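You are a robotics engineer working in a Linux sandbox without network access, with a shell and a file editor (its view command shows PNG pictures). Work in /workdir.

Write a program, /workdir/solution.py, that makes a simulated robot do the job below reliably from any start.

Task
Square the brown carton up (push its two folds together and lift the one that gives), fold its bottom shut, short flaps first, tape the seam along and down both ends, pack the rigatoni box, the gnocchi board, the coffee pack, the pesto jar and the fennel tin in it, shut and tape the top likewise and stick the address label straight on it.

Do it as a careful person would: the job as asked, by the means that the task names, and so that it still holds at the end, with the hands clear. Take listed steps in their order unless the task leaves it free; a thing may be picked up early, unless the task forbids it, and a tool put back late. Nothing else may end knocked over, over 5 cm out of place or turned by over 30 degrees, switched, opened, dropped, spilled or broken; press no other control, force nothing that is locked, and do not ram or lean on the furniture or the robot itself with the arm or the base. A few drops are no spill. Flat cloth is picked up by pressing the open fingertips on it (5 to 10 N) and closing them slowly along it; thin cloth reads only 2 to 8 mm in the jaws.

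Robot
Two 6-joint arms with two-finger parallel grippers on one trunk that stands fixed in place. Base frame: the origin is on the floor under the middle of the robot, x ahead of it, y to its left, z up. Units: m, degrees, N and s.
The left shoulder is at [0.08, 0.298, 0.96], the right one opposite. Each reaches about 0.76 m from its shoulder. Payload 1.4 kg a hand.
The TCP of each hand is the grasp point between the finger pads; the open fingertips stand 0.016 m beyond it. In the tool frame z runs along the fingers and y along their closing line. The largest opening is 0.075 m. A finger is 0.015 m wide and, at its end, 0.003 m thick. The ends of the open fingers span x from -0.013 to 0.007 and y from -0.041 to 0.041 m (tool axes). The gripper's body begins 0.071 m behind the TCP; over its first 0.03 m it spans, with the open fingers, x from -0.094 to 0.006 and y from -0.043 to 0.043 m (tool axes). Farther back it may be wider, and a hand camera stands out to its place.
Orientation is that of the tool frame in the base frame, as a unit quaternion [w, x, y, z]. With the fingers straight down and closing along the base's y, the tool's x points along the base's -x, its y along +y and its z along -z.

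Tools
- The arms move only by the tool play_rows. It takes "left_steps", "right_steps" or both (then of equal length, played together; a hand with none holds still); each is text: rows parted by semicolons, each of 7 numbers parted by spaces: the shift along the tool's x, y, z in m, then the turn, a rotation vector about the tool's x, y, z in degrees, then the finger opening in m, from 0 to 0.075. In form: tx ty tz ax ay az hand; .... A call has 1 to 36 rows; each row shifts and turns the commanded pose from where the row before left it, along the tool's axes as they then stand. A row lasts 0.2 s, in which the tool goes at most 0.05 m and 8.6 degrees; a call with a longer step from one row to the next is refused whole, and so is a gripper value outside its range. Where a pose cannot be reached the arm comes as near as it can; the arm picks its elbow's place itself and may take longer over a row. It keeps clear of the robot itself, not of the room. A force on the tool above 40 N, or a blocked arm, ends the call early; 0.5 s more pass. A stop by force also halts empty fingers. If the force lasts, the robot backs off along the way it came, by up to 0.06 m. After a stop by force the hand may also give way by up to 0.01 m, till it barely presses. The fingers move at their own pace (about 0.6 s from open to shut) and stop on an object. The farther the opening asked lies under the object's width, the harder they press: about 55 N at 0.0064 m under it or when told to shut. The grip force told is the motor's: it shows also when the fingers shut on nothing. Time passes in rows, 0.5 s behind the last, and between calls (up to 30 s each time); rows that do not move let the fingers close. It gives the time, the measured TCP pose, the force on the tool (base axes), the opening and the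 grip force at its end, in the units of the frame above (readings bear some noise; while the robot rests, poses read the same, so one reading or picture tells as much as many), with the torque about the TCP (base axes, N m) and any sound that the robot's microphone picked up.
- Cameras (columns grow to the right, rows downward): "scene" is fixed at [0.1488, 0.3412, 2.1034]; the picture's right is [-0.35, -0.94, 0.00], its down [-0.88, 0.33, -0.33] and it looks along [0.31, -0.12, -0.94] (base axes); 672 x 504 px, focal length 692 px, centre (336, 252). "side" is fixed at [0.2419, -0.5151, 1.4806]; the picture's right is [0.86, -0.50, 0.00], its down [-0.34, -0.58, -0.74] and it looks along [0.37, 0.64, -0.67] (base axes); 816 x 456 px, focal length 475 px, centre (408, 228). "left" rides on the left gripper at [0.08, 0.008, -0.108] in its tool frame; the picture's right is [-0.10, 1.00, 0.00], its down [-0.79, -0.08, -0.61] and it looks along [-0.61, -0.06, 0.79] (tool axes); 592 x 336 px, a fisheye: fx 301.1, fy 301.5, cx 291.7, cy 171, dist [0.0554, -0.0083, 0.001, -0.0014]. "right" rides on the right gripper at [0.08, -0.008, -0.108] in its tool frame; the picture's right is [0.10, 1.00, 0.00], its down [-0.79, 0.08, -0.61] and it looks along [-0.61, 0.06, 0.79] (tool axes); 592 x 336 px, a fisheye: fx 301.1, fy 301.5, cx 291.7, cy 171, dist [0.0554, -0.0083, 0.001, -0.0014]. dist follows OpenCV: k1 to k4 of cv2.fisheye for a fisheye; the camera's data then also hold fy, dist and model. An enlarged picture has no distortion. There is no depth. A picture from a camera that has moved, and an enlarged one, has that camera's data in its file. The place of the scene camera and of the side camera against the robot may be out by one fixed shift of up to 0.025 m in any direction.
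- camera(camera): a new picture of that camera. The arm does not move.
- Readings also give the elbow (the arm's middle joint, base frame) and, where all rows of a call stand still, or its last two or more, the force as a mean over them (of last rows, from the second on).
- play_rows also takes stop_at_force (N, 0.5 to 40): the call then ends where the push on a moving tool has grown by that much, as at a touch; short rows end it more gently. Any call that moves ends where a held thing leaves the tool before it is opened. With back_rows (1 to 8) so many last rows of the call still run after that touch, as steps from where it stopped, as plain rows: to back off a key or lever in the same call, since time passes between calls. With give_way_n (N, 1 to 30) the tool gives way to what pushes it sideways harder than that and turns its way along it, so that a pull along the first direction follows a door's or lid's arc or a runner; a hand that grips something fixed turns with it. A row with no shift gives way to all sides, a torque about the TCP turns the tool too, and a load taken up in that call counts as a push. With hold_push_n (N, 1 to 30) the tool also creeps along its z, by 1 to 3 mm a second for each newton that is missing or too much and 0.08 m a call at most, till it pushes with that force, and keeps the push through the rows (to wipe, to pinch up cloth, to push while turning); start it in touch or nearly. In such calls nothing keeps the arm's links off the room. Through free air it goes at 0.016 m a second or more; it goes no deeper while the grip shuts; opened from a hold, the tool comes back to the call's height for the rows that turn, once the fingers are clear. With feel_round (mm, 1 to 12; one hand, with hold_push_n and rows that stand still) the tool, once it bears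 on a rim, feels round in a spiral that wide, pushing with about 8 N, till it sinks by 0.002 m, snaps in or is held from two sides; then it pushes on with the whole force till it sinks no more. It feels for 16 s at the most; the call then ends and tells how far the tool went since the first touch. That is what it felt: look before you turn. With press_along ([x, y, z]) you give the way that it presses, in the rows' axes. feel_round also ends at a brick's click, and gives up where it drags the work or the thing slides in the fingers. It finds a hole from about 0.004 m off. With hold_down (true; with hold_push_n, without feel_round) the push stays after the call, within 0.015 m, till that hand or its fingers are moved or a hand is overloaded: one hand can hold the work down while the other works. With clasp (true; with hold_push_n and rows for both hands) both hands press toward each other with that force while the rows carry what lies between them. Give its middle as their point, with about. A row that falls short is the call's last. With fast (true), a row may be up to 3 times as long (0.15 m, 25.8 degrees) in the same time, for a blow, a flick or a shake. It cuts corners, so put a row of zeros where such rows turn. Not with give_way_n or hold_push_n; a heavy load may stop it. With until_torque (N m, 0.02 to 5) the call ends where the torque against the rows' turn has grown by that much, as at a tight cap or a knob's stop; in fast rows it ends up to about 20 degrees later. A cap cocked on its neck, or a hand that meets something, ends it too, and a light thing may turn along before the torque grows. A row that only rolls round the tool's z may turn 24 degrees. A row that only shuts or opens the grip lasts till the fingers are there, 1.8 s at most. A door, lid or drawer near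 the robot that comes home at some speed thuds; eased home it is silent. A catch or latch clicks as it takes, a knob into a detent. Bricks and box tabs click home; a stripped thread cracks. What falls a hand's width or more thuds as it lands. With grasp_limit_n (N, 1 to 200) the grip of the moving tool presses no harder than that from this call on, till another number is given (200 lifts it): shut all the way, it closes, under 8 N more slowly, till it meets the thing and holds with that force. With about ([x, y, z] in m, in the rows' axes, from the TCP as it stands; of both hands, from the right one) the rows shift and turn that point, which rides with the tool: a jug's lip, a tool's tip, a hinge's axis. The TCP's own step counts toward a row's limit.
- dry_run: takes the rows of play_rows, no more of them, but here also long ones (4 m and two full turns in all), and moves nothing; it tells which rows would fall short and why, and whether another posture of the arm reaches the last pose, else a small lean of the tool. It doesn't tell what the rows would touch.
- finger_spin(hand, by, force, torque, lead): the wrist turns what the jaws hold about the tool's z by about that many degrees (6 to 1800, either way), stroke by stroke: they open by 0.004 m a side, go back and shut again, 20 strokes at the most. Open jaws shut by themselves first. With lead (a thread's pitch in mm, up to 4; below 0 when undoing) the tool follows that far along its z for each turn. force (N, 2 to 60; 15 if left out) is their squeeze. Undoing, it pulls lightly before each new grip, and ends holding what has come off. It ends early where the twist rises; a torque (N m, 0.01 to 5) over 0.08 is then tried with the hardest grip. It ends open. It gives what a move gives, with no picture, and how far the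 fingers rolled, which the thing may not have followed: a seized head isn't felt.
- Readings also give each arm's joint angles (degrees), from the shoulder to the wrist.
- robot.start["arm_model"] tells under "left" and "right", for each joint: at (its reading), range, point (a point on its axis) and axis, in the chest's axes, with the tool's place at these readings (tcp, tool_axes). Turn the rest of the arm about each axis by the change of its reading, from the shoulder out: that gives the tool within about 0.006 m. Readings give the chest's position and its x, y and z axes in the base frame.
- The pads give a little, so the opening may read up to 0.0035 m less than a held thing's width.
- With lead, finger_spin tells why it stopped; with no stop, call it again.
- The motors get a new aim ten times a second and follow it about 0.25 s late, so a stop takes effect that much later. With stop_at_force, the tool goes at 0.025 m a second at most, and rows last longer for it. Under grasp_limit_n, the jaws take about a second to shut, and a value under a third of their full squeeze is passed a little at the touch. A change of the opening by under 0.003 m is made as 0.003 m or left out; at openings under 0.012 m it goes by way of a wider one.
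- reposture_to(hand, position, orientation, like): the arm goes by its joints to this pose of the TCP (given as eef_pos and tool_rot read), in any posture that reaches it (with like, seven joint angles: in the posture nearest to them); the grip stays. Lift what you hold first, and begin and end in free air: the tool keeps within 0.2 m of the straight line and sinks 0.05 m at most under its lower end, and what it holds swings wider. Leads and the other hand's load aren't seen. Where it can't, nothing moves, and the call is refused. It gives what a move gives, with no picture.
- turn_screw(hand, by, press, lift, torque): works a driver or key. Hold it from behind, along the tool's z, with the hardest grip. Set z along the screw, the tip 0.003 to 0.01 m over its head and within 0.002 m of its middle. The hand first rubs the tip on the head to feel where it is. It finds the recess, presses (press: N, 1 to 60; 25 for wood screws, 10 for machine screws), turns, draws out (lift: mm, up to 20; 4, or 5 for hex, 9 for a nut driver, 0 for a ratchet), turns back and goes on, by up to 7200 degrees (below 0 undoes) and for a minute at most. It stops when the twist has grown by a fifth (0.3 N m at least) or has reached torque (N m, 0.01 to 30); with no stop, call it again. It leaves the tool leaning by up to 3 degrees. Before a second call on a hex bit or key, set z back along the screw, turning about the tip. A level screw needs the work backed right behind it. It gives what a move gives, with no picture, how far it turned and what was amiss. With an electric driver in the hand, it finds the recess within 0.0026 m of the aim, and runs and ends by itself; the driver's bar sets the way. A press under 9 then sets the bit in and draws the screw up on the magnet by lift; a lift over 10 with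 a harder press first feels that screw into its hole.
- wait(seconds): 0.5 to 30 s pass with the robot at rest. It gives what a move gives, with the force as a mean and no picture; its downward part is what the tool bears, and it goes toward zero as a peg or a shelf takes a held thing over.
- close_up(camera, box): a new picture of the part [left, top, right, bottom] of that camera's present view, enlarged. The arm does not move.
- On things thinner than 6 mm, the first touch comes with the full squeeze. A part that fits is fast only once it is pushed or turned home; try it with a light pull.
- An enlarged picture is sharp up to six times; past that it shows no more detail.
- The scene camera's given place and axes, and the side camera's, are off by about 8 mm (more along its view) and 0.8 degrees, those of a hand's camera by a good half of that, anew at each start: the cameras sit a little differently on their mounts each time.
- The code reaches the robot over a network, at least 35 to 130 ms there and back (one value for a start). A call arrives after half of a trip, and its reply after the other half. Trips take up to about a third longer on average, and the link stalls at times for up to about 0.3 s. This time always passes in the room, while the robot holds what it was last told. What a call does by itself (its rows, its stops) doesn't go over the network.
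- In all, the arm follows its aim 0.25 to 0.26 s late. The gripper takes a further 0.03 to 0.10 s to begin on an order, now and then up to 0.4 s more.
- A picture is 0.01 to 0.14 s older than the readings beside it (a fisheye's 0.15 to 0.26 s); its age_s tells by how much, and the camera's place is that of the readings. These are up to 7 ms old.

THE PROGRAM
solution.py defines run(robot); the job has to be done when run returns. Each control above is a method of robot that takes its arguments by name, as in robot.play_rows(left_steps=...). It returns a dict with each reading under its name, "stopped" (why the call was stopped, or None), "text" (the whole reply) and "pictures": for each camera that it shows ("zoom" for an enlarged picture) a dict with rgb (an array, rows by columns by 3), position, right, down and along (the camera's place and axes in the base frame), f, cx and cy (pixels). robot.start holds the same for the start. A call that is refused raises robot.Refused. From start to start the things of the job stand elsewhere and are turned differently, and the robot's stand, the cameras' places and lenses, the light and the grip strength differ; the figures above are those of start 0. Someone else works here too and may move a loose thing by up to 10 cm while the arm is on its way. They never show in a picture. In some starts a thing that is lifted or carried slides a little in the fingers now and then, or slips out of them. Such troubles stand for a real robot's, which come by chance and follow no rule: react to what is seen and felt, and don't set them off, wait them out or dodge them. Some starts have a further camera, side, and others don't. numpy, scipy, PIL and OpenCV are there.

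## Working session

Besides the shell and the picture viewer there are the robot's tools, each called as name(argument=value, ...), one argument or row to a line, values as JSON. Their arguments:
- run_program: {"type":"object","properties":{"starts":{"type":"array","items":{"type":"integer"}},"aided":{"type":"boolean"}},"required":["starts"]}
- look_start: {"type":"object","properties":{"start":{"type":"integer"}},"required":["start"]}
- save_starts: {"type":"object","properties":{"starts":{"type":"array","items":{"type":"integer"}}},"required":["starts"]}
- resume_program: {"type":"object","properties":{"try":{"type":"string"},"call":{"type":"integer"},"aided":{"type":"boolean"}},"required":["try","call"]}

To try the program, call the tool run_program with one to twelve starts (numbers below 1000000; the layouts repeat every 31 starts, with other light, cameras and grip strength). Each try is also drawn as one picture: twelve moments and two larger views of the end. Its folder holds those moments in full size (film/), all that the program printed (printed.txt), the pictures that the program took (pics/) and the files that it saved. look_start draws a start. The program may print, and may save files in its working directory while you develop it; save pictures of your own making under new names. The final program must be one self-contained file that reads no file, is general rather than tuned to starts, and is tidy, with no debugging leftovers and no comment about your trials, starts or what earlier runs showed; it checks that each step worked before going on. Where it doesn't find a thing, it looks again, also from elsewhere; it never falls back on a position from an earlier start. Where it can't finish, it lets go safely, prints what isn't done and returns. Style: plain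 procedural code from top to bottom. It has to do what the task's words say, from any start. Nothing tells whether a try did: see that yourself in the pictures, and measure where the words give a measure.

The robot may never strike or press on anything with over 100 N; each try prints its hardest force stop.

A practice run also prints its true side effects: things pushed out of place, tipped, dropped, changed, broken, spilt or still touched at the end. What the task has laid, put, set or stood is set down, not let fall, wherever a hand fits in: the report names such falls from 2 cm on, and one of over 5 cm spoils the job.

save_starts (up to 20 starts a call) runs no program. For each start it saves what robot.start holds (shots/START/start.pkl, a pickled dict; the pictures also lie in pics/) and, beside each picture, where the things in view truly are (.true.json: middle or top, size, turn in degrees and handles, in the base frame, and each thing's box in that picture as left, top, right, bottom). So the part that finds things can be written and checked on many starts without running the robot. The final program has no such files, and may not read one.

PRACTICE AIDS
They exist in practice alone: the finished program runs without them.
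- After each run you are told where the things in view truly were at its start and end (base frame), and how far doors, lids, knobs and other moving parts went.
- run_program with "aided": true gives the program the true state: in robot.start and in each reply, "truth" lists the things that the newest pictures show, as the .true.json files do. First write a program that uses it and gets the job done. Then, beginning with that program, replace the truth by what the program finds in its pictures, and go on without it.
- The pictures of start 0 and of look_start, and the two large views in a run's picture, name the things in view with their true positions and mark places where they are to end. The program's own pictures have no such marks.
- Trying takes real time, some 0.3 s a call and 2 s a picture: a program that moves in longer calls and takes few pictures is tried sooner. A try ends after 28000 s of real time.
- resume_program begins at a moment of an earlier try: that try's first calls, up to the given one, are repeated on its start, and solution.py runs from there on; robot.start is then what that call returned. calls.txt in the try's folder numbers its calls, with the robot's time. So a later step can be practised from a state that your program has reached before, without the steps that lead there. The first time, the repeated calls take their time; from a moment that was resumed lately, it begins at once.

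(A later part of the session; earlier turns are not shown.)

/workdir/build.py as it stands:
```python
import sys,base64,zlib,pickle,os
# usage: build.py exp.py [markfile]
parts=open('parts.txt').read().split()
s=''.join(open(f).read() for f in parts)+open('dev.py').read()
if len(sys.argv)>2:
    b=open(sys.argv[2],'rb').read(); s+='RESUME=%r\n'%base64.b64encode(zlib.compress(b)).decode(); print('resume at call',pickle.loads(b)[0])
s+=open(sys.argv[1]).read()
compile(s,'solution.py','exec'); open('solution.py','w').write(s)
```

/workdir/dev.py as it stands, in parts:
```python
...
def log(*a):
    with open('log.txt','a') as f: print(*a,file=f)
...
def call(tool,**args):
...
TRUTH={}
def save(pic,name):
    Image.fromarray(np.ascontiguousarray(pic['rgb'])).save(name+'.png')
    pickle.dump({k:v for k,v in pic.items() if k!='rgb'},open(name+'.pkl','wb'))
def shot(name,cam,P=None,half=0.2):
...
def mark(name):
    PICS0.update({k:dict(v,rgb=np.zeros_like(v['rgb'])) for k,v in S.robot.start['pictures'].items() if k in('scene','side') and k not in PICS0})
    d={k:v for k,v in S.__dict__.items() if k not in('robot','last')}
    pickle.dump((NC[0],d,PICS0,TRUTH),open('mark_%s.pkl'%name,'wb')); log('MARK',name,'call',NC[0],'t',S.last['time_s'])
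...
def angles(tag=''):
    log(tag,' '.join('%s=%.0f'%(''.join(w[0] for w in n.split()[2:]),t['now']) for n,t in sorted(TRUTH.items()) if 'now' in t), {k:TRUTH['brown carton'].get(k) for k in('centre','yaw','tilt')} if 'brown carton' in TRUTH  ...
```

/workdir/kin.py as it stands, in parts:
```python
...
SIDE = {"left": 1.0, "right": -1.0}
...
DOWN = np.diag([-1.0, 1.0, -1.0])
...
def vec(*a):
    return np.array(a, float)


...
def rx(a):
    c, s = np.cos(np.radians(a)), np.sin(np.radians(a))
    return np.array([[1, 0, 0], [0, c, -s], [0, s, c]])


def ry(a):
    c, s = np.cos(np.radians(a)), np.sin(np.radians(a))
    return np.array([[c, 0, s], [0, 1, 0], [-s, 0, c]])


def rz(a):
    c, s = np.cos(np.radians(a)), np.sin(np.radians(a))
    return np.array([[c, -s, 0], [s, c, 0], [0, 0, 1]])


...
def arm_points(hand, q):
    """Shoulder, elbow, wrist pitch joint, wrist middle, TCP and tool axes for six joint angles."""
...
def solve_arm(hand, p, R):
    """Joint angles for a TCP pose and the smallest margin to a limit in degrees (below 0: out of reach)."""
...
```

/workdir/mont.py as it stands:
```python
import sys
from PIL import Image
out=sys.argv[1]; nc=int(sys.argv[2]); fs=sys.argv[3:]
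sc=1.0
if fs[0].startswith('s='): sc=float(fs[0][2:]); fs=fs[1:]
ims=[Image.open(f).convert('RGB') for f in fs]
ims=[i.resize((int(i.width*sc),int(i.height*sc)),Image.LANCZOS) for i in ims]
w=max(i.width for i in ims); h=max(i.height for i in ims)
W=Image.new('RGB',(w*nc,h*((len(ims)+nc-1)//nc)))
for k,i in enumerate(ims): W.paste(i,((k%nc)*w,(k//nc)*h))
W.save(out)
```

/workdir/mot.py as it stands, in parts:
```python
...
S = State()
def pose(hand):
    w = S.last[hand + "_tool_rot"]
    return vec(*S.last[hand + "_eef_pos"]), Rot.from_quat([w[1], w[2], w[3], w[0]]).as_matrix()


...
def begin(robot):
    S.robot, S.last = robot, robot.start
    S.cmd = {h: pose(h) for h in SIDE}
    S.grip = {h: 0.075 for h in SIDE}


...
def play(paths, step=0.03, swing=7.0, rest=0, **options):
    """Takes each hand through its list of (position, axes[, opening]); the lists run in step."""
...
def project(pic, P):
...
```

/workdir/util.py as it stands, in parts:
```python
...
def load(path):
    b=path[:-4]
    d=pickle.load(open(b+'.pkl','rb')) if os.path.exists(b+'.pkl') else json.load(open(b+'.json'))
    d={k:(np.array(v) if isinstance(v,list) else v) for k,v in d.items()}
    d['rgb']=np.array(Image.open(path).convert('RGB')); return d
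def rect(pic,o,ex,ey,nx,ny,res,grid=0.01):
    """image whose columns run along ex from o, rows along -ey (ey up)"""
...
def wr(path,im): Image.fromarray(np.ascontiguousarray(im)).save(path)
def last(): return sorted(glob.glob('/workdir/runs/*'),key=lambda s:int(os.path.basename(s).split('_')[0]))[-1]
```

View /workdir/v/a.png

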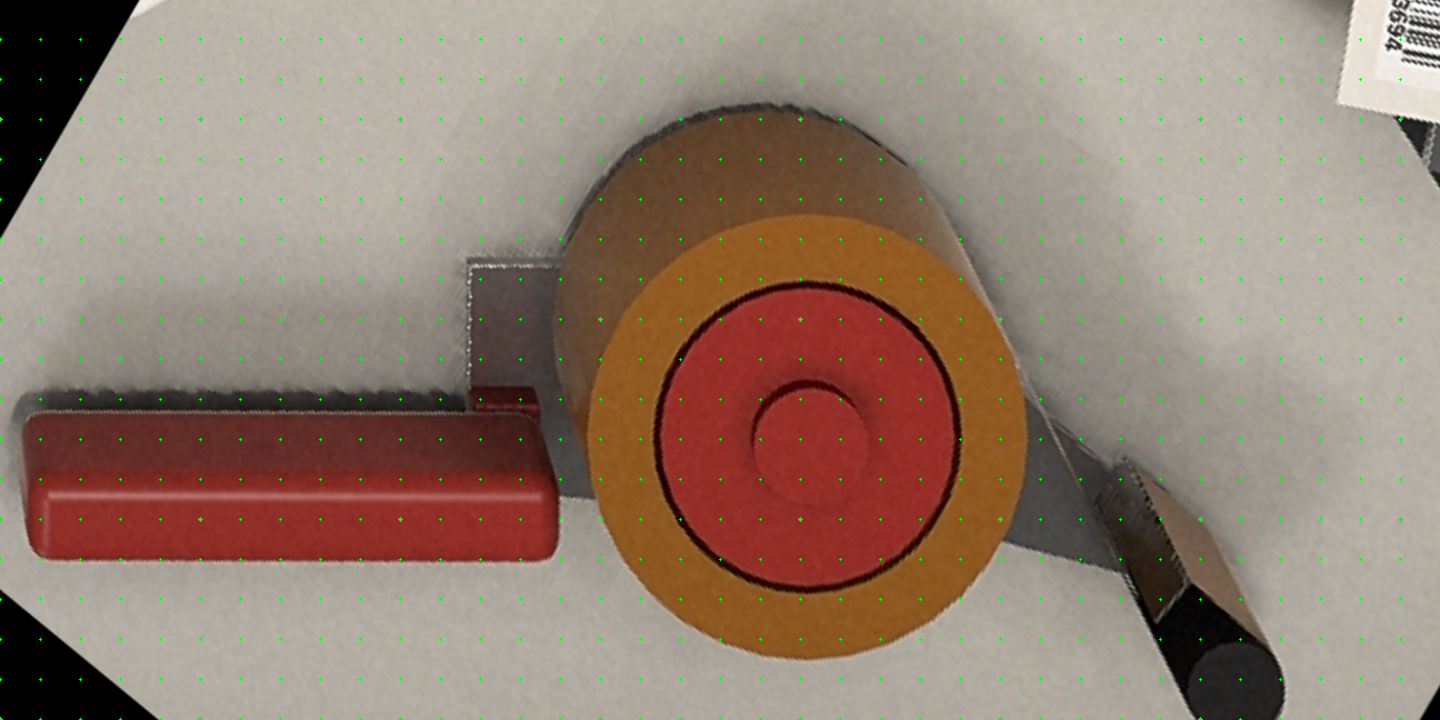

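```bash
cd /workdir; cat > e3.py <<'E'
TIP=vec(-0.003,0,0.016)
def tip(p,R,g=0.0): return (p-R@TIP,R,g)
def look(n):
    shot(n,'side',vec(0.41,-0.08,0.82),0.42); angles(n)
def run(robot):
    begin(robot)
    C=vec(0.41,-0.045,0.74)
    RL=rx(-25)@DOWN; RR=rx(25)@DOWN
    l=C+vec(0,0.12+0.012,0); r=C+vec(0,-0.29-0.015,0)
    play({'left':[tip(l+0.05*Z,RL),tip(l+0.002*Z,RL)],'right':[tip(r+0.05*Z,RR),tip(r+0.002*Z,RR)]})
    look('a0')
    play({'left':[tip(l+0.002*Z-0.008*Y,RL)],'right':[tip(r+0.002*Z+0.02*Y,RR)]},step=0.005)
    look('a1')
    H=C+vec(0,-0.12,0.003)
    def arc(a,rad=0.163): return tip(H+vec(0,-rad*np.cos(np.radians(a)),rad*np.sin(np.radians(a))),rx(25+0.2*a)@DOWN)
    play({'right':[arc(a) for a in (3,6,10,15,20)]},step=0.006)
    look('a2')
    play({'right':[arc(a,0.163-(a-20)*0.0005) for a in (30,40,50,60)]},step=0.012)
    look('a3')
    play({'right':[arc(a,0.143) for a in (70,80,88)]},step=0.012)
    look('a4')
    mark('sq')
    play({'right':[arc(a,0.143) for a in (70,50,30)]},step=0.012)
    look('a5')
    play({'right':[arc(a,0.143) for a in (50,70,88)],'left':[tip(l+0.004*Z-0.008*Y,rx(-60)@DOWN)]},step=0.012)
    play({'right':[arc(a,0.143) for a in (100,110,115)]},step=0.012)
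    look('a6')
    play({'right':[arc(a,0.143) for a in (100,80,60,50)]},step=0.012)
    look('a7')
    call('wait',seconds=5)
    look('a8')
E
python3 build.py e3.py
cat > sh.sh <<'E'
#!/bin/bash
# show last run: log, trace (short)
R=$(python3 -c "from util import *;print(last())"); echo $R; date
cat $R/log.txt 2>/dev/null | cut -c1-260
if [ "$1" != "" ]; then grep -v 'close_up\|camera' $R/trace.txt | sed 's/ q \[.*//; s/real=[0-9.]* //; s/{}//' | cut -c1-200 | tail -n $1; fi
E
chmod +x sh.sh
```

```text
(no output)
```

run_program(
  starts=[9],
  aided=true,
)

```text
start 9: the program ran to its end; ended at 34 s after 19 calls; force stops 0; side effects: pp carton is still touched; picture: runs/006_start9/film.png
truly, at the start (base frame, m): brown carton middle [0.41, -0.045, 0.742], turned -90.0 degrees; rigatoni box middle [0.591, 0.324, 0.761], turned 10.0 degrees; brown carton inside top [0.36, -0.045, 0.828], turned -90.0 degrees; gnocchi board middle [0.455, 0.44, 0.748], turned 12.0 degrees; coffee pack middle [0.386, 0.341, 0.76], turned -20.0 degrees; pesto jar middle [0.605, 0.144, 0.766], turned 67.0 degrees; fennel tin middle [0.623, 0.008, 0.76], turned -145.0 degrees; address label middle [0.635, -0.3, 0.815], turned -90.0 degrees; red tape gun middle [0.439, -0.466, 0.769], turned 10.0 degrees; brown carton right bottom flap middle [0.315, -0.25, 0.745], turned to -0.0 degrees (shut 90.0, open 0.0); brown carton back bottom flap middle [0.311, -0.215, 0.752], turned to 0.0 degrees (shut 90.0, open 0.0); brown carton left bottom flap middle [0.315, -0.01, 0.749], turned to 0.0 degrees (shut 90.0, open 0.0); brown carton right wall middle [0.41, -0.25, 0.745], turned to 2.0 degrees (shut 90.0, open 0.0); brown carton left wall middle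 [0.41, -0.01, 0.749], turned to 2.0 degrees (shut 90.0, open 0.0); brown carton back wall middle [0.41, -0.215, 0.752], turned to 178.0 degrees (shut 90.0, open 0.0); brown carton front bottom flap middle [0.311, -0.045, 0.742], turned to 0.0 degrees (shut 90.0, open 0.0)
truly, at the end (base frame, m): brown carton middle [0.41, -0.04, 0.742], turned -90.0 degrees; rigatoni box middle [0.591, 0.324, 0.761], turned 10.0 degrees; brown carton inside top [0.361, -0.04, 0.828], turned -90.0 degrees; gnocchi board middle [0.455, 0.44, 0.748], turned 12.0 degrees; coffee pack middle [0.386, 0.341, 0.76], turned -20.0 degrees; pesto jar middle [0.605, 0.144, 0.766], turned 67.0 degrees; fennel tin middle [0.623, 0.008, 0.76], turned -145.0 degrees; address label middle [0.635, -0.3, 0.815], turned -90.0 degrees; brown carton left wall middle [0.41, -0.005, 0.749], turned to 2.0 degrees (shut 90.0, open 0.0); brown carton right wall middle [0.411, -0.246, 0.745], turned to 2.0 degrees (shut 90.0, open 0.0); brown carton back wall middle [0.41, -0.21, 0.752], turned to 178.0 degrees (shut 90.0, open 0.0); brown carton left bottom flap middle [0.315, -0.005, 0.749], turned to 0.0 degrees (shut 90.0, open 0.0); brown carton left top flap middle [0.505, -0.005, 0.749], turned to 0.0 degrees (shut 90.0, open 0.0); brown carton right bottom flap middle [0.316, -0.245, 0.745], turned to -0.0 degrees (shut 90.0, open 0.0); brown carton back bottom flap middle [0.312, -0.21, 0.752], turned to 0.0 degrees (shut 90.0, open 0.0); brown carton back top flap middle [0.509, -0.21, 0.752], turned to 0.0 degrees (shut 90.0, open 0.0)
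truly, parts that move: brown carton right bottom flap turns from 90 (shut) to 0 (open) degrees: -0 at the start, -0 to -0 on the way, -0 at the end; brown carton back bottom flap turns from 90 (shut) to 0 (open) degrees: 0 at the start, 0 to 0 on the way, 0 at the end; brown carton left bottom flap turns from 90 (shut) to 0 (open) degrees: 0 at the start, 0 to 0 on the way, 0 at the end; brown carton right wall turns from 90 (shut) to 0 (open) degrees: 2 at the start, 2 to 2 on the way, 2 at the end; brown carton left wall turns from 90 (shut) to 0 (open) degrees: 2 at the start, 2 to 2 on the way, 2 at the end; brown carton back wall turns from 90 (shut) to 0 (open) degrees: 178 at the start, 178 to 178 on the way, 178 at the end; brown carton front bottom flap turns from 90 (shut) to 0 (open) degrees: 0 at the start, 0 to 0 on the way, 0 at the end; brown carton left top flap turns from 90 (shut) to 0 (open) degrees: 0 at the start, 0 to 0 on the way, 0 at the end
```

```bash
cd /workdir; ./sh.sh 50; R=$(ls -d runs/* | tail -1); python3 mont.py v/a.png 3 s=0.6 $R/a?.png
```

```text
/workdir/runs/006_start9
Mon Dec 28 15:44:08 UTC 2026
a0 bbf=0 bw=178 lbf=0 ltf=0 lw=2 rbf=-0 rw=2 {'centre': [0.41, -0.045, 0.742], 'yaw': -90.0, 'tilt': 0}
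a1 bbf=0 bw=178 lbf=0 ltf=0 lw=2 rbf=-0 rw=2 {'centre': [0.41, -0.045, 0.742], 'yaw': -90.0, 'tilt': 0}
a2 bbf=0 bw=178 lbf=0 ltf=0 lw=2 rbf=-0 rw=2 {'centre': [0.41, -0.039, 0.742], 'yaw': -90.0, 'tilt': 0}
a3 bbf=0 btf=0 bw=178 lbf=0 ltf=0 lw=2 rbf=-0 rw=2 {'centre': [0.41, -0.039, 0.742], 'yaw': -90.0, 'tilt': 0}
a4 bbf=0 btf=0 bw=178 fbf=0 ftf=0 lbf=0 ltf=0 lw=2 rbf=-0 rw=2 {'centre': [0.41, -0.039, 0.742], 'yaw': -90.0, 'tilt': 0}
MARK sq call 10 t 13.6
a5 bbf=0 btf=0 bw=178 fbf=0 ftf=0 lbf=0 ltf=0 lw=2 rbf=-0 rw=2 {'centre': [0.41, -0.039, 0.742], 'yaw': -90.0, 'tilt': 0}
a6 bbf=0 btf=0 bw=178 fbf=0 ftf=0 lbf=0 ltf=0 lw=2 rbf=-0 rw=2 {'centre': [0.41, -0.04, 0.742], 'yaw': -90.0, 'tilt': 0}
a7 bbf=0 btf=0 bw=178 fbf=0 ftf=0 lbf=0 ltf=0 lw=2 rbf=-0 rw=2 {'centre': [0.41, -0.04, 0.742], 'yaw': -90.0, 'tilt': 0}
a8 bbf=0 btf=0 bw=178 fbf=0 ftf=0 lbf=0 ltf=0 lw=2 rbf=-0 rw=2 {'centre': [0.41, -0.04, 0.742], 'yaw': -90.0, 'tilt': 0}
1 play_rows t=2.6 
    l cmd [0.407  0.0938 0.7565] err [-0.1  1.   1. ] rot [ 0.3  0.1 -0.2] F [1.5 0.9 4.9] M [0.11, 0.03, -0.04] w 0.0000
    r cmd [ 0.407  -0.3568  0.7565] err [-1.8 -0.3  1.1] rot [-0.3  0.1  0. ] F [-1.3  0.7  2.3] M [-0.02, 0.08, -0.02] w 0.0000
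3 play_rows t=4.3 
    l cmd [0.407  0.0858 0.7565] err [0.  4.5 1. ] rot [ 0.9  0.3 -0.1] F [6.  3.6 4.6] M [0.04, 0.07, -0.06] w 0.0000
    r cmd [ 0.407  -0.3368  0.7565] err [-1.1 -7.5 -0.3] rot [-1.3 -0.   0.6] F [ 3.7 -5.7  3.1] M [0.01, -0.01, 0.03] w 0.0000
5 play_rows t=7.7 
    r cmd [ 0.407  -0.3259  0.8127] err [-1.  -1.9 -2.6] rot [-0.4  0.3 -0.1] F [ 0.2 -0.8 -2.4] M [-0.05, -0.02, -0.02] w 0.0000
7 play_rows t=11.0 
    r cmd [ 0.407  -0.2461  0.8796] err [-0.5 -2.6 -2.4] rot [-0.3  0.2  0.2] F [-0.2 -0.7 -1.5] M [-0.07, -0.02, 0.05] w 0.0000
9 play_rows t=13.6 
    r cmd [ 0.407  -0.1808  0.8977] err [-2.  -1.7 -1.3] rot [-0.3  0.2  0.2] F [ 3.4 -1.5 -1.7] M [-0.04, -0.01, 0.02] w 0.0000
11 play_rows t=17.4 
    r cmd [ 0.407  -0.2971  0.8282] err [0.7 0.3 2.1] rot [ 0.2  0.1 -0.4] F [-2.5  1.9  1.7] M [0.06, 0.01, -0.01] w 0.0000
13 play_rows t=21.1 
    l cmd [0.407  0.0929 0.752 ] err [0.2 0.7 1.5] rot [ 0.3 -0.1  0.2] F [0.6 1.6 4.2] M [0.08, 0.04, 0.02] w 0.0000
    r cmd [ 0.407  -0.1808  0.8977] err [-0.8 -1.2 -1.3] rot [-0.7  0.2  0.3] F [ 5.5 -1.3 -0.4] M [-0.04, 0.0, 0.01] w 0.0000
14 play_rows t=23.4 
    r cmd [ 0.407  -0.1165  0.8833] err [ 0.7 -2.  -0. ] rot [-0.4 -0.1 -0. ] F [ 1.3 -0.5  1.7] M [-0.07, 0.02, -0.01] w 0.0000
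16 play_rows t=27.8 
    r cmd [ 0.407  -0.2661  0.8657] err [-0.4  0.7  0.8] rot [0.2 0.  0. ] F [-3.   1.3  1.7] M [0.02, 0.02, -0.03] w 0.0000
18 wait t=33.7 {'seconds': 5}
```

View /workdir/v/a.png

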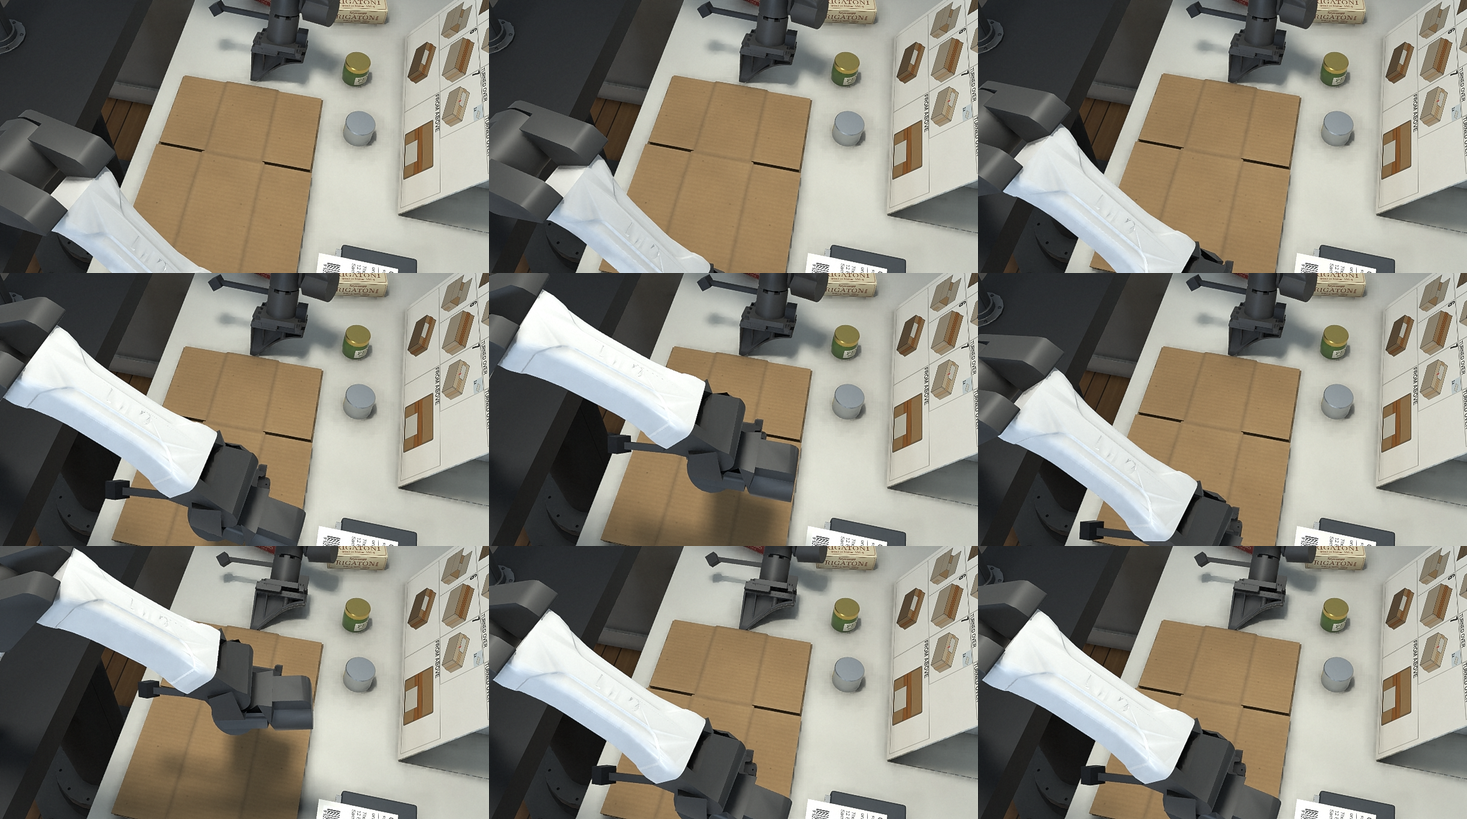

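```bash
cd /workdir; cat > e3.py <<'E'
TIP=vec(-0.003,0,0.016)
def tip(p,R,g=0.0): return (p-R@TIP,R,g)
def look(n,cam='side'):
    if cam=='side': shot(n,'side',vec(0.41,-0.08,0.82),0.42)
    else: shot(n,cam)
    angles(n)
def run(robot):
    begin(robot)
    C=vec(0.41,-0.045,0.74)
    RL=rx(-25)@DOWN; RR=rx(25)@DOWN
    l=C+vec(0,0.12+0.012,0); r=C+vec(0,-0.29-0.015,0)
    play({'left':[tip(l+0.05*Z,RL),tip(l-0.001*Z,RL)],'right':[tip(r+0.05*Z,RR),tip(r-0.001*Z,RR)]})
    mark('pre')
    play({'left':[tip(l-0.001*Z-0.025*Y,RL)],'right':[tip(r-0.001*Z+0.03*Y,RR)]},step=0.005)
    look('a0','right')
    H=C+vec(0,-0.12,0.003)
    def arc(a,rad=0.153): return tip(H+vec(0,-rad*np.cos(np.radians(a)),rad*np.sin(np.radians(a))),rx(25+0.2*a)@DOWN)
    for k,a in enumerate((2,5,10,20)):
        play({'right':[arc(a)]},step=0.004)
        look('a%d'%(k+1),'right')
    if TRUTH['brown carton right wall']['now']<8: return
    play({'right':[arc(a,0.153-(a-20)*0.0003) for a in (30,40,50,60)],'left':[tip(l-0.001*Z-0.012*Y,RL)]},step=0.012)
    look('b0')
    play({'right':[arc(a,0.143) for a in (70,80,88)]},step=0.012)
    look('b1')
    mark('sq')
    play({'right':[arc(a,0.143) for a in (70,50,30)]},step=0.012)
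    look('b2')
    play({'right':[arc(a,0.143) for a in (50,70,88)],'left':[tip(l+0.004*Z-0.008*Y,rx(-60)@DOWN)]},step=0.012)
    play({'right':[arc(a,0.143) for a in (100,110,115)]},step=0.012)
    look('b3')
    play({'right':[arc(a,0.143) for a in (100,80,60,50)]},step=0.012)
    look('b4')
    call('wait',seconds=5)
    look('b5')
E
python3 build.py e3.py
```

```text
(no output)
```

run_program(
  starts=[9],
  aided=true,
)

```text
start 9: the program ran to its end; ended at 12 s after 11 calls; force stops 0; side effects: pp carton is still touched; picture: runs/007_start9/film.png
truly, at the start (base frame, m): brown carton middle [0.41, -0.045, 0.742], turned -90.0 degrees; rigatoni box middle [0.591, 0.324, 0.761], turned 10.0 degrees; brown carton inside top [0.36, -0.045, 0.828], turned -90.0 degrees; gnocchi board middle [0.455, 0.44, 0.748], turned 12.0 degrees; coffee pack middle [0.386, 0.341, 0.76], turned -20.0 degrees; pesto jar middle [0.605, 0.144, 0.766], turned 67.0 degrees; fennel tin middle [0.623, 0.008, 0.76], turned -145.0 degrees; address label middle [0.635, -0.3, 0.815], turned -90.0 degrees; red tape gun middle [0.439, -0.466, 0.769], turned 10.0 degrees; brown carton right bottom flap middle [0.315, -0.25, 0.745], turned to -0.0 degrees (shut 90.0, open 0.0); brown carton back bottom flap middle [0.311, -0.215, 0.752], turned to 0.0 degrees (shut 90.0, open 0.0); brown carton left bottom flap middle [0.315, -0.01, 0.749], turned to 0.0 degrees (shut 90.0, open 0.0); brown carton right wall middle [0.41, -0.25, 0.745], turned to 2.0 degrees (shut 90.0, open 0.0); brown carton left wall middle [0.41, -0.01, 0.749], turned to 2.0 degrees (shut 90.0, open 0.0); brown carton back wall middle [0.41, -0.215, 0.752], turned to 178.0 degrees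 (shut 90.0, open 0.0); brown carton front bottom flap middle [0.311, -0.045, 0.742], turned to 0.0 degrees (shut 90.0, open 0.0)
truly, at the end (base frame, m): brown carton middle [0.41, -0.029, 0.742], turned -90.0 degrees; rigatoni box middle [0.591, 0.324, 0.761], turned 10.0 degrees; brown carton inside top [0.36, -0.029, 0.828], turned -90.0 degrees; gnocchi board middle [0.455, 0.44, 0.748], turned 12.0 degrees; coffee pack middle [0.386, 0.341, 0.76], turned -20.0 degrees; pesto jar middle [0.605, 0.144, 0.766], turned 67.0 degrees; fennel tin middle [0.623, 0.008, 0.76], turned -145.0 degrees; address label middle [0.635, -0.3, 0.815], turned -90.0 degrees; brown carton left wall middle [0.41, 0.006, 0.749], turned to 2.0 degrees (shut 90.0, open 0.0); brown carton right wall middle [0.41, -0.234, 0.745], turned to 2.0 degrees (shut 90.0, open 0.0); brown carton back wall middle [0.41, -0.199, 0.752], turned to 178.0 degrees (shut 90.0, open 0.0); brown carton left bottom flap middle [0.315, 0.006, 0.749], turned to 0.0 degrees (shut 90.0, open 0.0); brown carton left top flap middle [0.505, 0.006, 0.749], turned to 0.0 degrees (shut 90.0, open 0.0); brown carton right bottom flap middle [0.315, -0.234, 0.745], turned to -0.0 degrees (shut 90.0, open 0.0); red tape gun middle [0.439, -0.466, 0.769], turned 10.0 degrees; brown carton front bottom flap middle [0.311, -0.029, 0.742], turned to 0.0 degrees (shut 90.0, open 0.0)
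truly, parts that move: brown carton right bottom flap turns from 90 (shut) to 0 (open) degrees: -0 at the start, -0 to -0 on the way, -0 at the end; brown carton back bottom flap turns from 90 (shut) to 0 (open) degrees: 0 at the start, 0 to 0 on the way, 0 at the end; brown carton left bottom flap turns from 90 (shut) to 0 (open) degrees: 0 at the start, 0 to 0 on the way, 0 at the end; brown carton right wall turns from 90 (shut) to 0 (open) degrees: 2 at the start, 2 to 2 on the way, 2 at the end; brown carton left wall turns from 90 (shut) to 0 (open) degrees: 2 at the start, 2 to 2 on the way, 2 at the end; brown carton back wall turns from 90 (shut) to 0 (open) degrees: 178 at the start, 178 to 178 on the way, 178 at the end; brown carton front bottom flap turns from 90 (shut) to 0 (open) degrees: 0 at the start, 0 to 0 on the way, 0 at the end; brown carton left top flap turns from 90 (shut) to 0 (open) degrees: 0 at the start, 0 to 0 on the way, 0 at the end
```

```bash
cd /workdir; ./sh.sh 50; R=$(ls -d runs/* | tail -1); python3 mont.py v/a.png 3 s=0.6 $R/a?.png $(ls $R/b?.png)
```

```text
/workdir/runs/007_start9
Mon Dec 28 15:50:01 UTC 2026
MARK pre call 1 t 2.6
a0 bbf=0 bw=178 lbf=0 ltf=0 lw=2 rbf=-0 rw=2 {'centre': [0.41, -0.045, 0.742], 'yaw': -90.0, 'tilt': 0}
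a1 bbf=0 bw=178 lbf=0 ltf=0 lw=2 rbf=-0 rw=2 {'centre': [0.41, -0.031, 0.742], 'yaw': -90.0, 'tilt': 0}
a2 bbf=0 bw=178 fbf=0 lbf=0 ltf=0 lw=2 rbf=-0 rw=2 {'centre': [0.41, -0.029, 0.742], 'yaw': -90.0, 'tilt': 0}
a3 bbf=0 bw=178 fbf=0 lbf=0 ltf=0 lw=2 rbf=-0 rw=2 {'centre': [0.41, -0.029, 0.742], 'yaw': -90.0, 'tilt': 0}
a4 bbf=0 bw=178 fbf=0 lbf=0 ltf=0 lw=2 rbf=-0 rw=2 {'centre': [0.41, -0.029, 0.742], 'yaw': -90.0, 'tilt': 0}
1 play_rows t=2.6 
    l cmd [0.407  0.0938 0.7535] err [-0.4  1.4  3.3] rot [-0.1  0.1 -0. ] F [-0.6  2.6  9.8] M [0.12, 0.07, -0.02] w 0.0000
    r cmd [ 0.407  -0.3568  0.7535] err [-2.   1.3  2.1] rot [ 0.3 -0.2 -0. ] F [-5.6  2.2  5.7] M [-0.24, -0.28, 0.03] w 0.0000
2 play_rows t=4.5 
    l cmd [0.407  0.0688 0.7535] err [-1.7 21.3  2.2] rot [ 5.   0.5 -0.2] F [-0.2 17.  21.4] M [0.12, -0.08, -0.02] w 0.0000
    r cmd [ 0.407  -0.3268  0.7535] err [ -1.2 -21.1   1.4] rot [-5.  -0.1  1.6] F [  2.3 -12.5  13.7] M [-0.05, 0.02, 0.06] w 0.0000
4 play_rows t=6.2 
    r cmd [ 0.407  -0.3248  0.7628] err [-0.7 -3.9 -2.5] rot [-1.2 -0.1  0.3] F [ 2.6 -1.7 -2.9] M [-0.12, -0.01, 0.03] w 0.0000
6 play_rows t=7.4 
    r cmd [ 0.407  -0.3244  0.7707] err [-0.8 -3.3 -2.6] rot [-0.9 -0.1  0.1] F [ 0.7 -1.  -2.6] M [-0.07, -0.08, 0.03] w 0.0000
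8 play_rows t=9.1 
    r cmd [ 0.407  -0.3229  0.7838] err [-0.6 -1.8 -2.2] rot [-0.5  0.1 -0.1] F [ 1.2 -0.1 -1. ] M [-0.06, -0.03, -0.05] w 0.0000
10 play_rows t=11.4 
    r cmd [ 0.407  -0.3165  0.8093] err [-0.1 -1.2 -1.8] rot [-0.3  0.2  0.1] F [-3.7  1.8 -1.6] M [-0.03, -0.04, 0.01] w 0.0000ls: cannot access 'runs/007_start9/b?.png': No such file or directory
```

View /workdir/v/a.png

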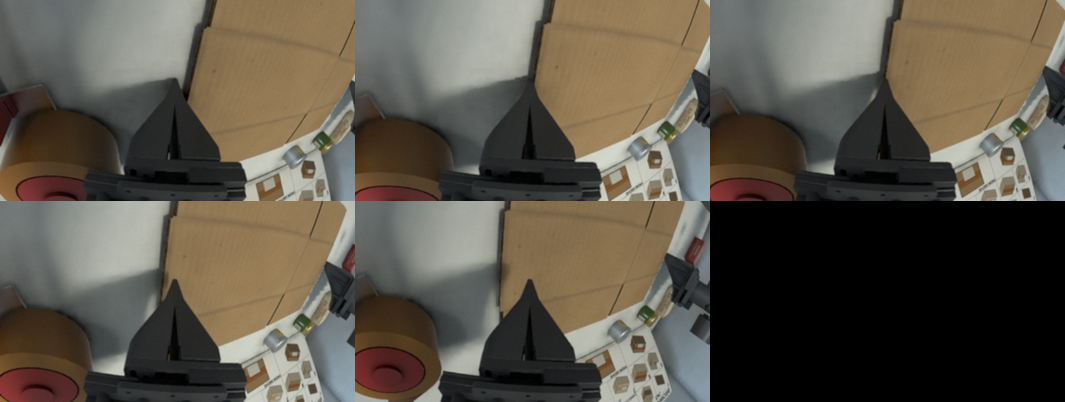

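```bash
cd /workdir; cat > gen.py <<'E'
from util import *
rng=np.random.default_rng(1)
# poses whose camera sees the carton well
C=vec(0.41,-0.13,0.745)
corners=np.array([[0.268,0.075,0.745],[0.552,0.075,0.745],[0.552,-0.335,0.75],[0.268,-0.335,0.75]])
pts=np.concatenate([np.linspace(corners[i],corners[(i+1)%4],10) for i in range(4)])
out={}
for h in SIDE:
    s=SIDE[h]; L=[]
    while len(L)<16:
        p=vec(rng.uniform(0.25,0.55),rng.uniform(-0.02,0.3) if s>0 else rng.uniform(-0.42,-0.05),rng.uniform(0.86,1.05))
        az=np.degrees(np.arctan2(p[1]-0.3*s,p[0]-0.06))
        R=rz(az)@ry(-rng.uniform(-15,50))@rx(rng.uniform(-45,45))@DOWN@rz(rng.uniform(-100,100))
        q,m=solve_arm(h,p,R)
        if m<6: continue
        cam=p+R@vec(0.08,0.008*s,-0.108)
        if cam[2]<0.88 or cam[0]<0.2: continue
        pic=dict(position=cam,right=R@vec(-0.1*s,0.995,0),down=R@vec(-0.787,-0.08*s,-0.612),along=R@vec(-0.61,-0.06*s,0.79),f=301,cx=292,cy=171,model='fisheye',dist=[0.055,-0.008,0,0])
        uv=project(pic,pts); ok=(uv[:,0]>5)&(uv[:,0]<587)&(uv[:,1]>5)&((uv[:,1]<150)|((uv[:,1]<300)&(abs(uv[:,0]-292)>(uv[:,1]-120)*0.8)))
        if (ok.reshape(4,10).sum(1)>=3).sum()<3 or ok.sum()<18: continue
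        L.append(q.round(1).tolist())
    # order greedily
    o=[L.pop(0)]
    while L:
        i=np.argmin([np.abs(np.array(x)-o[-1]).max() for x in L]); o.append(L.pop(i))
    out[h]=o
print('Q=',out)
E
python3 gen.py > e4.py; cat >> e4.py <<'E'
def joint_path(h,q1,n=6):
    q0=solve_arm(h,*S.cmd[h])[0]
    return [arm_points(h,q0+(np.array(q1)-q0)*(i+1)/n)[4:] for i in range(n)]
def run(robot):
    begin(robot)
    park={'left':[-25,-5,110,60,90,0],'right':[-25,-5,110,60,90,0]}
    S.grip={'left':0.0,'right':0.0}
    play({h:joint_path(h,park[h]) for h in SIDE})
    shot('scene','scene'); shot('side','side')
    shot('scenez','scene',vec(0.41,-0.13,0.75),0.3); shot('sidez','side',vec(0.41,-0.13,0.75),0.35)
    for h in SIDE:
        for k,q in enumerate(Q[h]):
            play({h:joint_path(h,q)},step=0.04,swing=8,rest=2)
            p=call('camera',camera=h)['pictures'][h]
            p['q']=S.last[h+'_joint angles']; p['pose']=pose(h)
            save(p,'c_%s_%02d'%(h,k))
        play({h:joint_path(h,park[h])})
    pickle.dump(TRUTH,open('truth.pkl','wb'))
E
python3 build.py e4.py
```

```text
(no output)
```

run_program(
  starts=[9,40,71],
  aided=true,
)

```text
start 9: the program ran to its end; ended at 110 s after 71 calls; force stops 0; side effects: none; picture: runs/008_start9/film.png
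truly, at the start (base frame, m): brown carton middle [0.41, -0.045, 0.742], turned -90.0 degrees; rigatoni box middle [0.591, 0.324, 0.761], turned 10.0 degrees; brown carton inside top [0.36, -0.045, 0.828], turned -90.0 degrees; gnocchi board middle [0.455, 0.44, 0.748], turned 12.0 degrees; coffee pack middle [0.386, 0.341, 0.76], turned -20.0 degrees; pesto jar middle [0.605, 0.144, 0.766], turned 67.0 degrees; fennel tin middle [0.623, 0.008, 0.76], turned -145.0 degrees; address label middle [0.635, -0.3, 0.815], turned -90.0 degrees; red tape gun middle [0.439, -0.466, 0.769], turned 10.0 degrees; brown carton right bottom flap middle [0.315, -0.25, 0.745], turned to -0.0 degrees (shut 90.0, open 0.0); brown carton back bottom flap middle [0.311, -0.215, 0.752], turned to 0.0 degrees (shut 90.0, open 0.0); brown carton left bottom flap middle [0.315, -0.01, 0.749], turned to 0.0 degrees (shut 90.0, open 0.0); brown carton right wall middle [0.41, -0.25, 0.745], turned to 2.0 degrees (shut 90.0, open 0.0); brown carton left wall middle [0.41, -0.01, 0.749], turned to 2.0 degrees (shut 90.0, open 0.0); brown carton back wall middle [0.41, -0.215, 0.752], turned to 178.0 degrees (shut 90.0, open 0.0); brown carton front bottom flap middle [0.311, -0.045, 0.742], turned to 0.0 degrees (shut 90.0, open 0.0)
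truly, at the end (base frame, m): brown carton middle [0.41, -0.045, 0.742], turned -90.0 degrees; rigatoni box middle [0.591, 0.324, 0.761], turned 10.0 degrees; brown carton inside top [0.36, -0.045, 0.828], turned -90.0 degrees; gnocchi board middle [0.455, 0.44, 0.748], turned 12.0 degrees; coffee pack middle [0.386, 0.341, 0.76], turned -20.0 degrees; pesto jar middle [0.605, 0.144, 0.766], turned 67.0 degrees; fennel tin middle [0.623, 0.008, 0.76], turned -145.0 degrees; address label middle [0.635, -0.3, 0.815], turned -90.0 degrees; red tape gun middle [0.439, -0.466, 0.769], turned 10.0 degrees; brown carton right bottom flap middle [0.315, -0.25, 0.745], turned to -0.0 degrees (shut 90.0, open 0.0); brown carton back bottom flap middle [0.311, -0.215, 0.752], turned to 0.0 degrees (shut 90.0, open 0.0); brown carton right wall middle [0.41, -0.25, 0.745], turned to 2.0 degrees (shut 90.0, open 0.0); brown carton back wall middle [0.41, -0.215, 0.752], turned to 178.0 degrees (shut 90.0, open 0.0); brown carton back top flap middle [0.509, -0.215, 0.752], turned to 0.0 degrees (shut 90.0, open 0.0); label feeder middle [0.661, -0.3, 0.777], turned -90.0 degrees; brown carton front bottom flap middle [0.311, -0.045, 0.742], turned to 0.0 degrees (shut 90.0, open 0.0)
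truly, parts that move: brown carton right bottom flap turns from 90 (shut) to 0 (open) degrees: -0 at the start, -0 to -0 on the way, -0 at the end; brown carton back bottom flap turns from 90 (shut) to 0 (open) degrees: 0 at the start, 0 to 0 on the way, 0 at the end; brown carton left bottom flap turns from 90 (shut) to 0 (open) degrees: 0 at the start, 0 to 0 on the way, 0 at the end; brown carton right wall turns from 90 (shut) to 0 (open) degrees: 2 at the start, 2 to 2 on the way, 2 at the end; brown carton left wall turns from 90 (shut) to 0 (open) degrees: 2 at the start, 2 to 2 on the way, 2 at the end; brown carton back wall turns from 90 (shut) to 0 (open) degrees: 178 at the start, 178 to 178 on the way, 178 at the end; brown carton front bottom flap turns from 90 (shut) to 0 (open) degrees: 0 at the start, 0 to 0 on the way, 0 at the end; brown carton back top flap turns from 90 (shut) to 0 (open) degrees: 0 at the start, 0 to 0 on the way, 0 at the end

start 40: the program ran to its end; ended at 109 s after 71 calls; force stops 0; side effects: none; picture: runs/008_start40/film.png
truly, at the start (base frame, m): brown carton middle [0.41, -0.045, 0.742], turned -90.0 degrees; rigatoni box middle [0.591, 0.324, 0.761], turned 10.0 degrees; brown carton inside top [0.36, -0.045, 0.828], turned -90.0 degrees; gnocchi board middle [0.455, 0.44, 0.748], turned 12.0 degrees; coffee pack middle [0.386, 0.341, 0.76], turned -20.0 degrees; pesto jar middle [0.605, 0.144, 0.766], turned 67.0 degrees; fennel tin middle [0.623, 0.008, 0.76], turned -145.0 degrees; address label middle [0.635, -0.3, 0.815], turned -90.0 degrees; brown carton front bottom flap middle [0.311, -0.045, 0.742], turned to 0.0 degrees (shut 90.0, open 0.0); brown carton left bottom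 flap middle [0.315, -0.01, 0.749], turned to 0.0 degrees (shut 90.0, open 0.0); brown carton back bottom flap middle [0.311, -0.215, 0.752], turned to 0.0 degrees (shut 90.0, open 0.0); brown carton left wall middle [0.41, -0.01, 0.749], turned to 2.0 degrees (shut 90.0, open 0.0); brown carton back wall middle [0.41, -0.215, 0.752], turned to 178.0 degrees (shut 90.0, open 0.0); brown carton right bottom flap middle [0.315, -0.25, 0.745], turned to -0.0 degrees (shut 90.0, open 0.0); brown carton right wall middle [0.41, -0.25, 0.745], turned to 2.0 degrees (shut 90.0, open 0.0); brown carton front top flap middle [0.509, -0.045, 0.742], turned to 0.0 degrees (shut 90.0, open 0.0)
truly, at the end (base frame, m): brown carton middle [0.41, -0.045, 0.742], turned -90.0 degrees; rigatoni box middle [0.591, 0.324, 0.761], turned 10.0 degrees; brown carton inside top [0.36, -0.045, 0.828], turned -90.0 degrees; gnocchi board middle [0.455, 0.44, 0.748], turned 12.0 degrees; coffee pack middle [0.386, 0.341, 0.76], turned -20.0 degrees; pesto jar middle [0.605, 0.144, 0.766], turned 67.0 degrees; fennel tin middle [0.623, 0.008, 0.76], turned -145.0 degrees; address label middle [0.635, -0.3, 0.815], turned -90.0 degrees; red tape gun middle [0.439, -0.466, 0.769], turned 10.0 degrees; brown carton right bottom flap middle [0.315, -0.25, 0.745], turned to -0.0 degrees (shut 90.0, open 0.0); brown carton back bottom flap middle [0.311, -0.215, 0.752], turned to 0.0 degrees (shut 90.0, open 0.0); brown carton right wall middle [0.41, -0.25, 0.745], turned to 2.0 degrees (shut 90.0, open 0.0); brown carton back wall middle [0.41, -0.215, 0.752], turned to 178.0 degrees (shut 90.0, open 0.0); brown carton right top flap middle [0.505, -0.25, 0.745], turned to -0.0 degrees (shut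 90.0, open 0.0); brown carton back top flap middle [0.509, -0.215, 0.752], turned to 0.0 degrees (shut 90.0, open 0.0); label feeder middle [0.661, -0.3, 0.777], turned -90.0 degrees
truly, parts that move: brown carton front bottom flap turns from 90 (shut) to 0 (open) degrees: 0 at the start, 0 to 0 on the way, 0 at the end; brown carton left bottom flap turns from 90 (shut) to 0 (open) degrees: 0 at the start, 0 to 0 on the way, 0 at the end; brown carton back bottom flap turns from 90 (shut) to 0 (open) degrees: 0 at the start, 0 to 0 on the way, 0 at the end; brown carton left wall turns from 90 (shut) to 0 (open) degrees: 2 at the start, 2 to 2 on the way, 2 at the end; brown carton back wall turns from 90 (shut) to 0 (open) degrees: 178 at the start, 178 to 178 on the way, 178 at the end; brown carton right bottom flap turns from 90 (shut) to 0 (open) degrees: -0 at the start, -0 to -0 on the way, -0 at the end; brown carton right wall turns from 90 (shut) to 0 (open) degrees: 2 at the start, 2 to 2 on the way, 2 at the end; brown carton front top flap turns from 90 (shut) to 0 (open) degrees: 0 at the start, 0 to 0 on the way, 0 at the end

start 71: the program ran to its end; ended at 105 s after 71 calls; force stops 0; side effects: none; picture: runs/008_start71/film.png
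truly, at the start (base frame, m): brown carton middle [0.41, -0.045, 0.742], turned -90.0 degrees; rigatoni box middle [0.591, 0.324, 0.761], turned 10.0 degrees; brown carton inside top [0.36, -0.045, 0.828], turned -90.0 degrees; gnocchi board middle [0.455, 0.44, 0.748], turned 12.0 degrees; coffee pack middle [0.386, 0.341, 0.76], turned -20.0 degrees; pesto jar middle [0.605, 0.144, 0.766], turned 67.0 degrees; fennel tin middle [0.623, 0.008, 0.76], turned -145.0 degrees; address label middle [0.635, -0.3, 0.815], turned -90.0 degrees; brown carton front bottom flap middle [0.311, -0.045, 0.742], turned to 0.0 degrees (shut 90.0, open 0.0); brown carton back bottom flap middle [0.311, -0.215, 0.752], turned to 0.0 degrees (shut 90.0, open 0.0); brown carton left bottom flap middle [0.315, -0.01, 0.749], turned to 0.0 degrees (shut 90.0, open 0.0); brown carton back wall middle [0.41, -0.215, 0.752], turned to 178.0 degrees (shut 90.0, open 0.0); brown carton left wall middle [0.41, -0.01, 0.749], turned to 2.0 degrees (shut 90.0, open 0.0); brown carton right bottom flap middle [0.315, -0.25, 0.745], turned to -0.0 degrees (shut 90.0, open 0.0); brown carton right wall middle [0.41, -0.25, 0.745], turned to 2.0 degrees (shut 90.0, open 0.0); brown carton front top flap middle [0.509, -0.045, 0.742], turned to 0.0 degrees (shut 90.0, open 0.0)
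truly, at the end (base frame, m): brown carton middle [0.41, -0.045, 0.742], turned -90.0 degrees; rigatoni box middle [0.591, 0.324, 0.761], turned 10.0 degrees; brown carton inside top [0.36, -0.045, 0.828], turned -90.0 degrees; gnocchi board middle [0.455, 0.44, 0.748], turned 12.0 degrees; coffee pack middle [0.386, 0.341, 0.76], turned -20.0 degrees; pesto jar middle [0.605, 0.144, 0.766], turned 67.0 degrees; fennel tin middle [0.623, 0.008, 0.76], turned -145.0 degrees; address label middle [0.635, -0.3, 0.815], turned -90.0 degrees; red tape gun middle [0.439, -0.466, 0.769], turned 10.0 degrees; brown carton right bottom flap middle [0.315, -0.25, 0.745], turned to -0.0 degrees (shut 90.0, open 0.0); brown carton back bottom flap middle [0.311, -0.215, 0.752], turned to 0.0 degrees (shut 90.0, open 0.0); brown carton right wall middle [0.41, -0.25, 0.745], turned to 2.0 degrees (shut 90.0, open 0.0); brown carton back wall middle [0.41, -0.215, 0.752], turned to 178.0 degrees (shut 90.0, open 0.0); brown carton right top flap middle [0.505, -0.25, 0.745], turned to -0.0 degrees (shut 90.0, open 0.0); brown carton back top flap middle [0.509, -0.215, 0.752], turned to 0.0 degrees (shut 90.0, open 0.0); label feeder middle [0.661, -0.3, 0.777], turned -90.0 degrees
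truly, parts that move: brown carton front bottom flap turns from 90 (shut) to 0 (open) degrees: 0 at the start, 0 to 0 on the way, 0 at the end; brown carton back bottom flap turns from 90 (shut) to 0 (open) degrees: 0 at the start, 0 to 0 on the way, 0 at the end; brown carton left bottom flap turns from 90 (shut) to 0 (open) degrees: 0 at the start, 0 to 0 on the way, 0 at the end; brown carton back wall turns from 90 (shut) to 0 (open) degrees: 178 at the start, 178 to 178 on the way, 178 at the end; brown carton left wall turns from 90 (shut) to 0 (open) degrees: 2 at the start, 2 to 2 on the way, 2 at the end; brown carton right bottom flap turns from 90 (shut) to 0 (open) degrees: -0 at the start, -0 to -0 on the way, -0 at the end; brown carton right wall turns from 90 (shut) to 0 (open) degrees: 2 at the start, 2 to 2 on the way, 2 at the end; brown carton front top flap turns from 90 (shut) to 0 (open) degrees: 0 at the start, 0 to 0 on the way, 0 at the end
```

```bash
cd /workdir; ls -d runs/*; R=$(ls -d runs/*start9 | tail -1); python3 mont.py v/a.png 4 s=0.55 $R/c_*_0[0-7].png; ls runs/*start40/pics/000* runs/*start71/pics/000*
```

```text
runs/003_start0
runs/004_start0
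runs/005_start9
runs/006_start9
runs/007_start9
runs/008_start40
runs/008_start71
runs/008_start9
runs/008_start40/pics/000_left.json
runs/008_start40/pics/000_left.png
runs/008_start40/pics/000_right.json
runs/008_start40/pics/000_right.png
runs/008_start40/pics/000_scene.json
runs/008_start40/pics/000_scene.png
runs/008_start40/pics/000_side.json
runs/008_start40/pics/000_side.png
runs/008_start71/pics/000_left.json
runs/008_start71/pics/000_left.png
runs/008_start71/pics/000_right.json
runs/008_start71/pics/000_right.png
runs/008_start71/pics/000_scene.json
runs/008_start71/pics/000_scene.png
runs/008_start71/pics/000_side.json
runs/008_start71/pics/000_side.png
```

View /workdir/v/a.png

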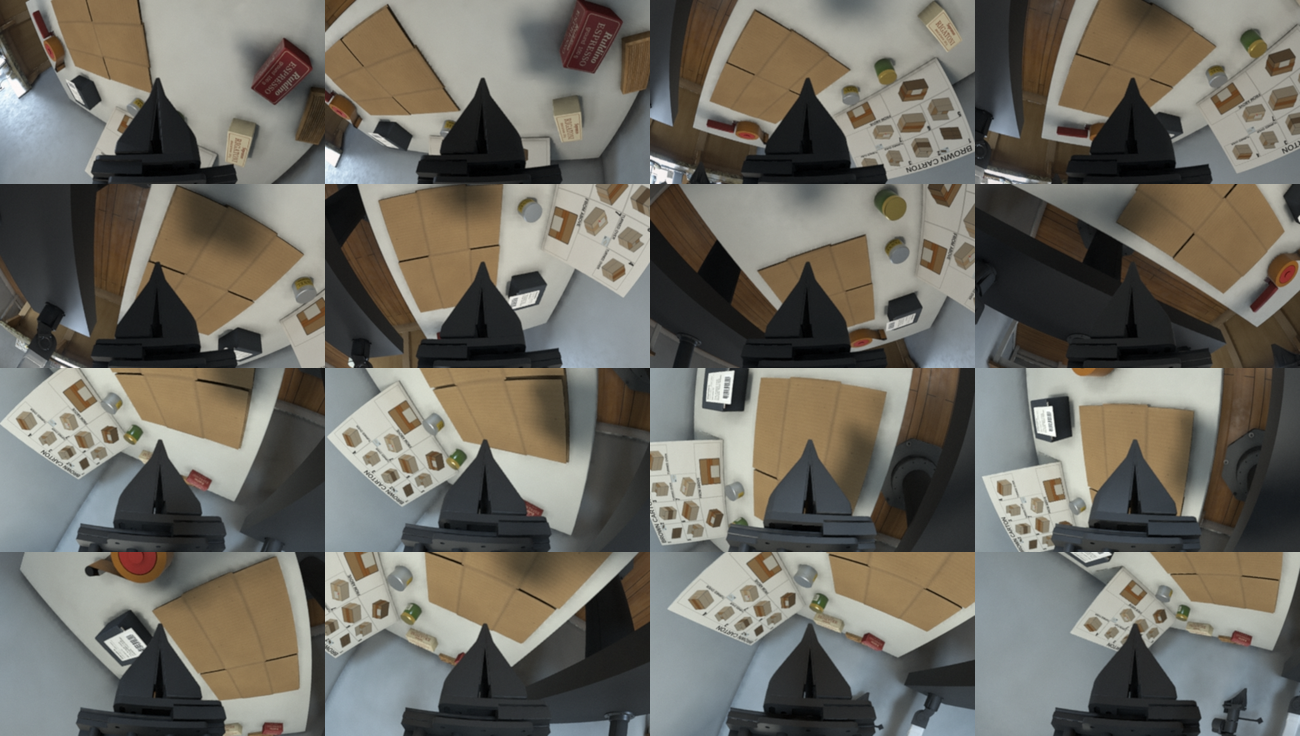

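```bash
cd /workdir; cat > t.py <<'E'
from util import *
p=load('runs/008_start9/scenez.png')
a=rect(p,vec(0.25,0.095,0.752),-Y,X,1125,800,0.0004)
wr('v/a.png',a)
E
python3 t.py
```

```text
(no output)
```

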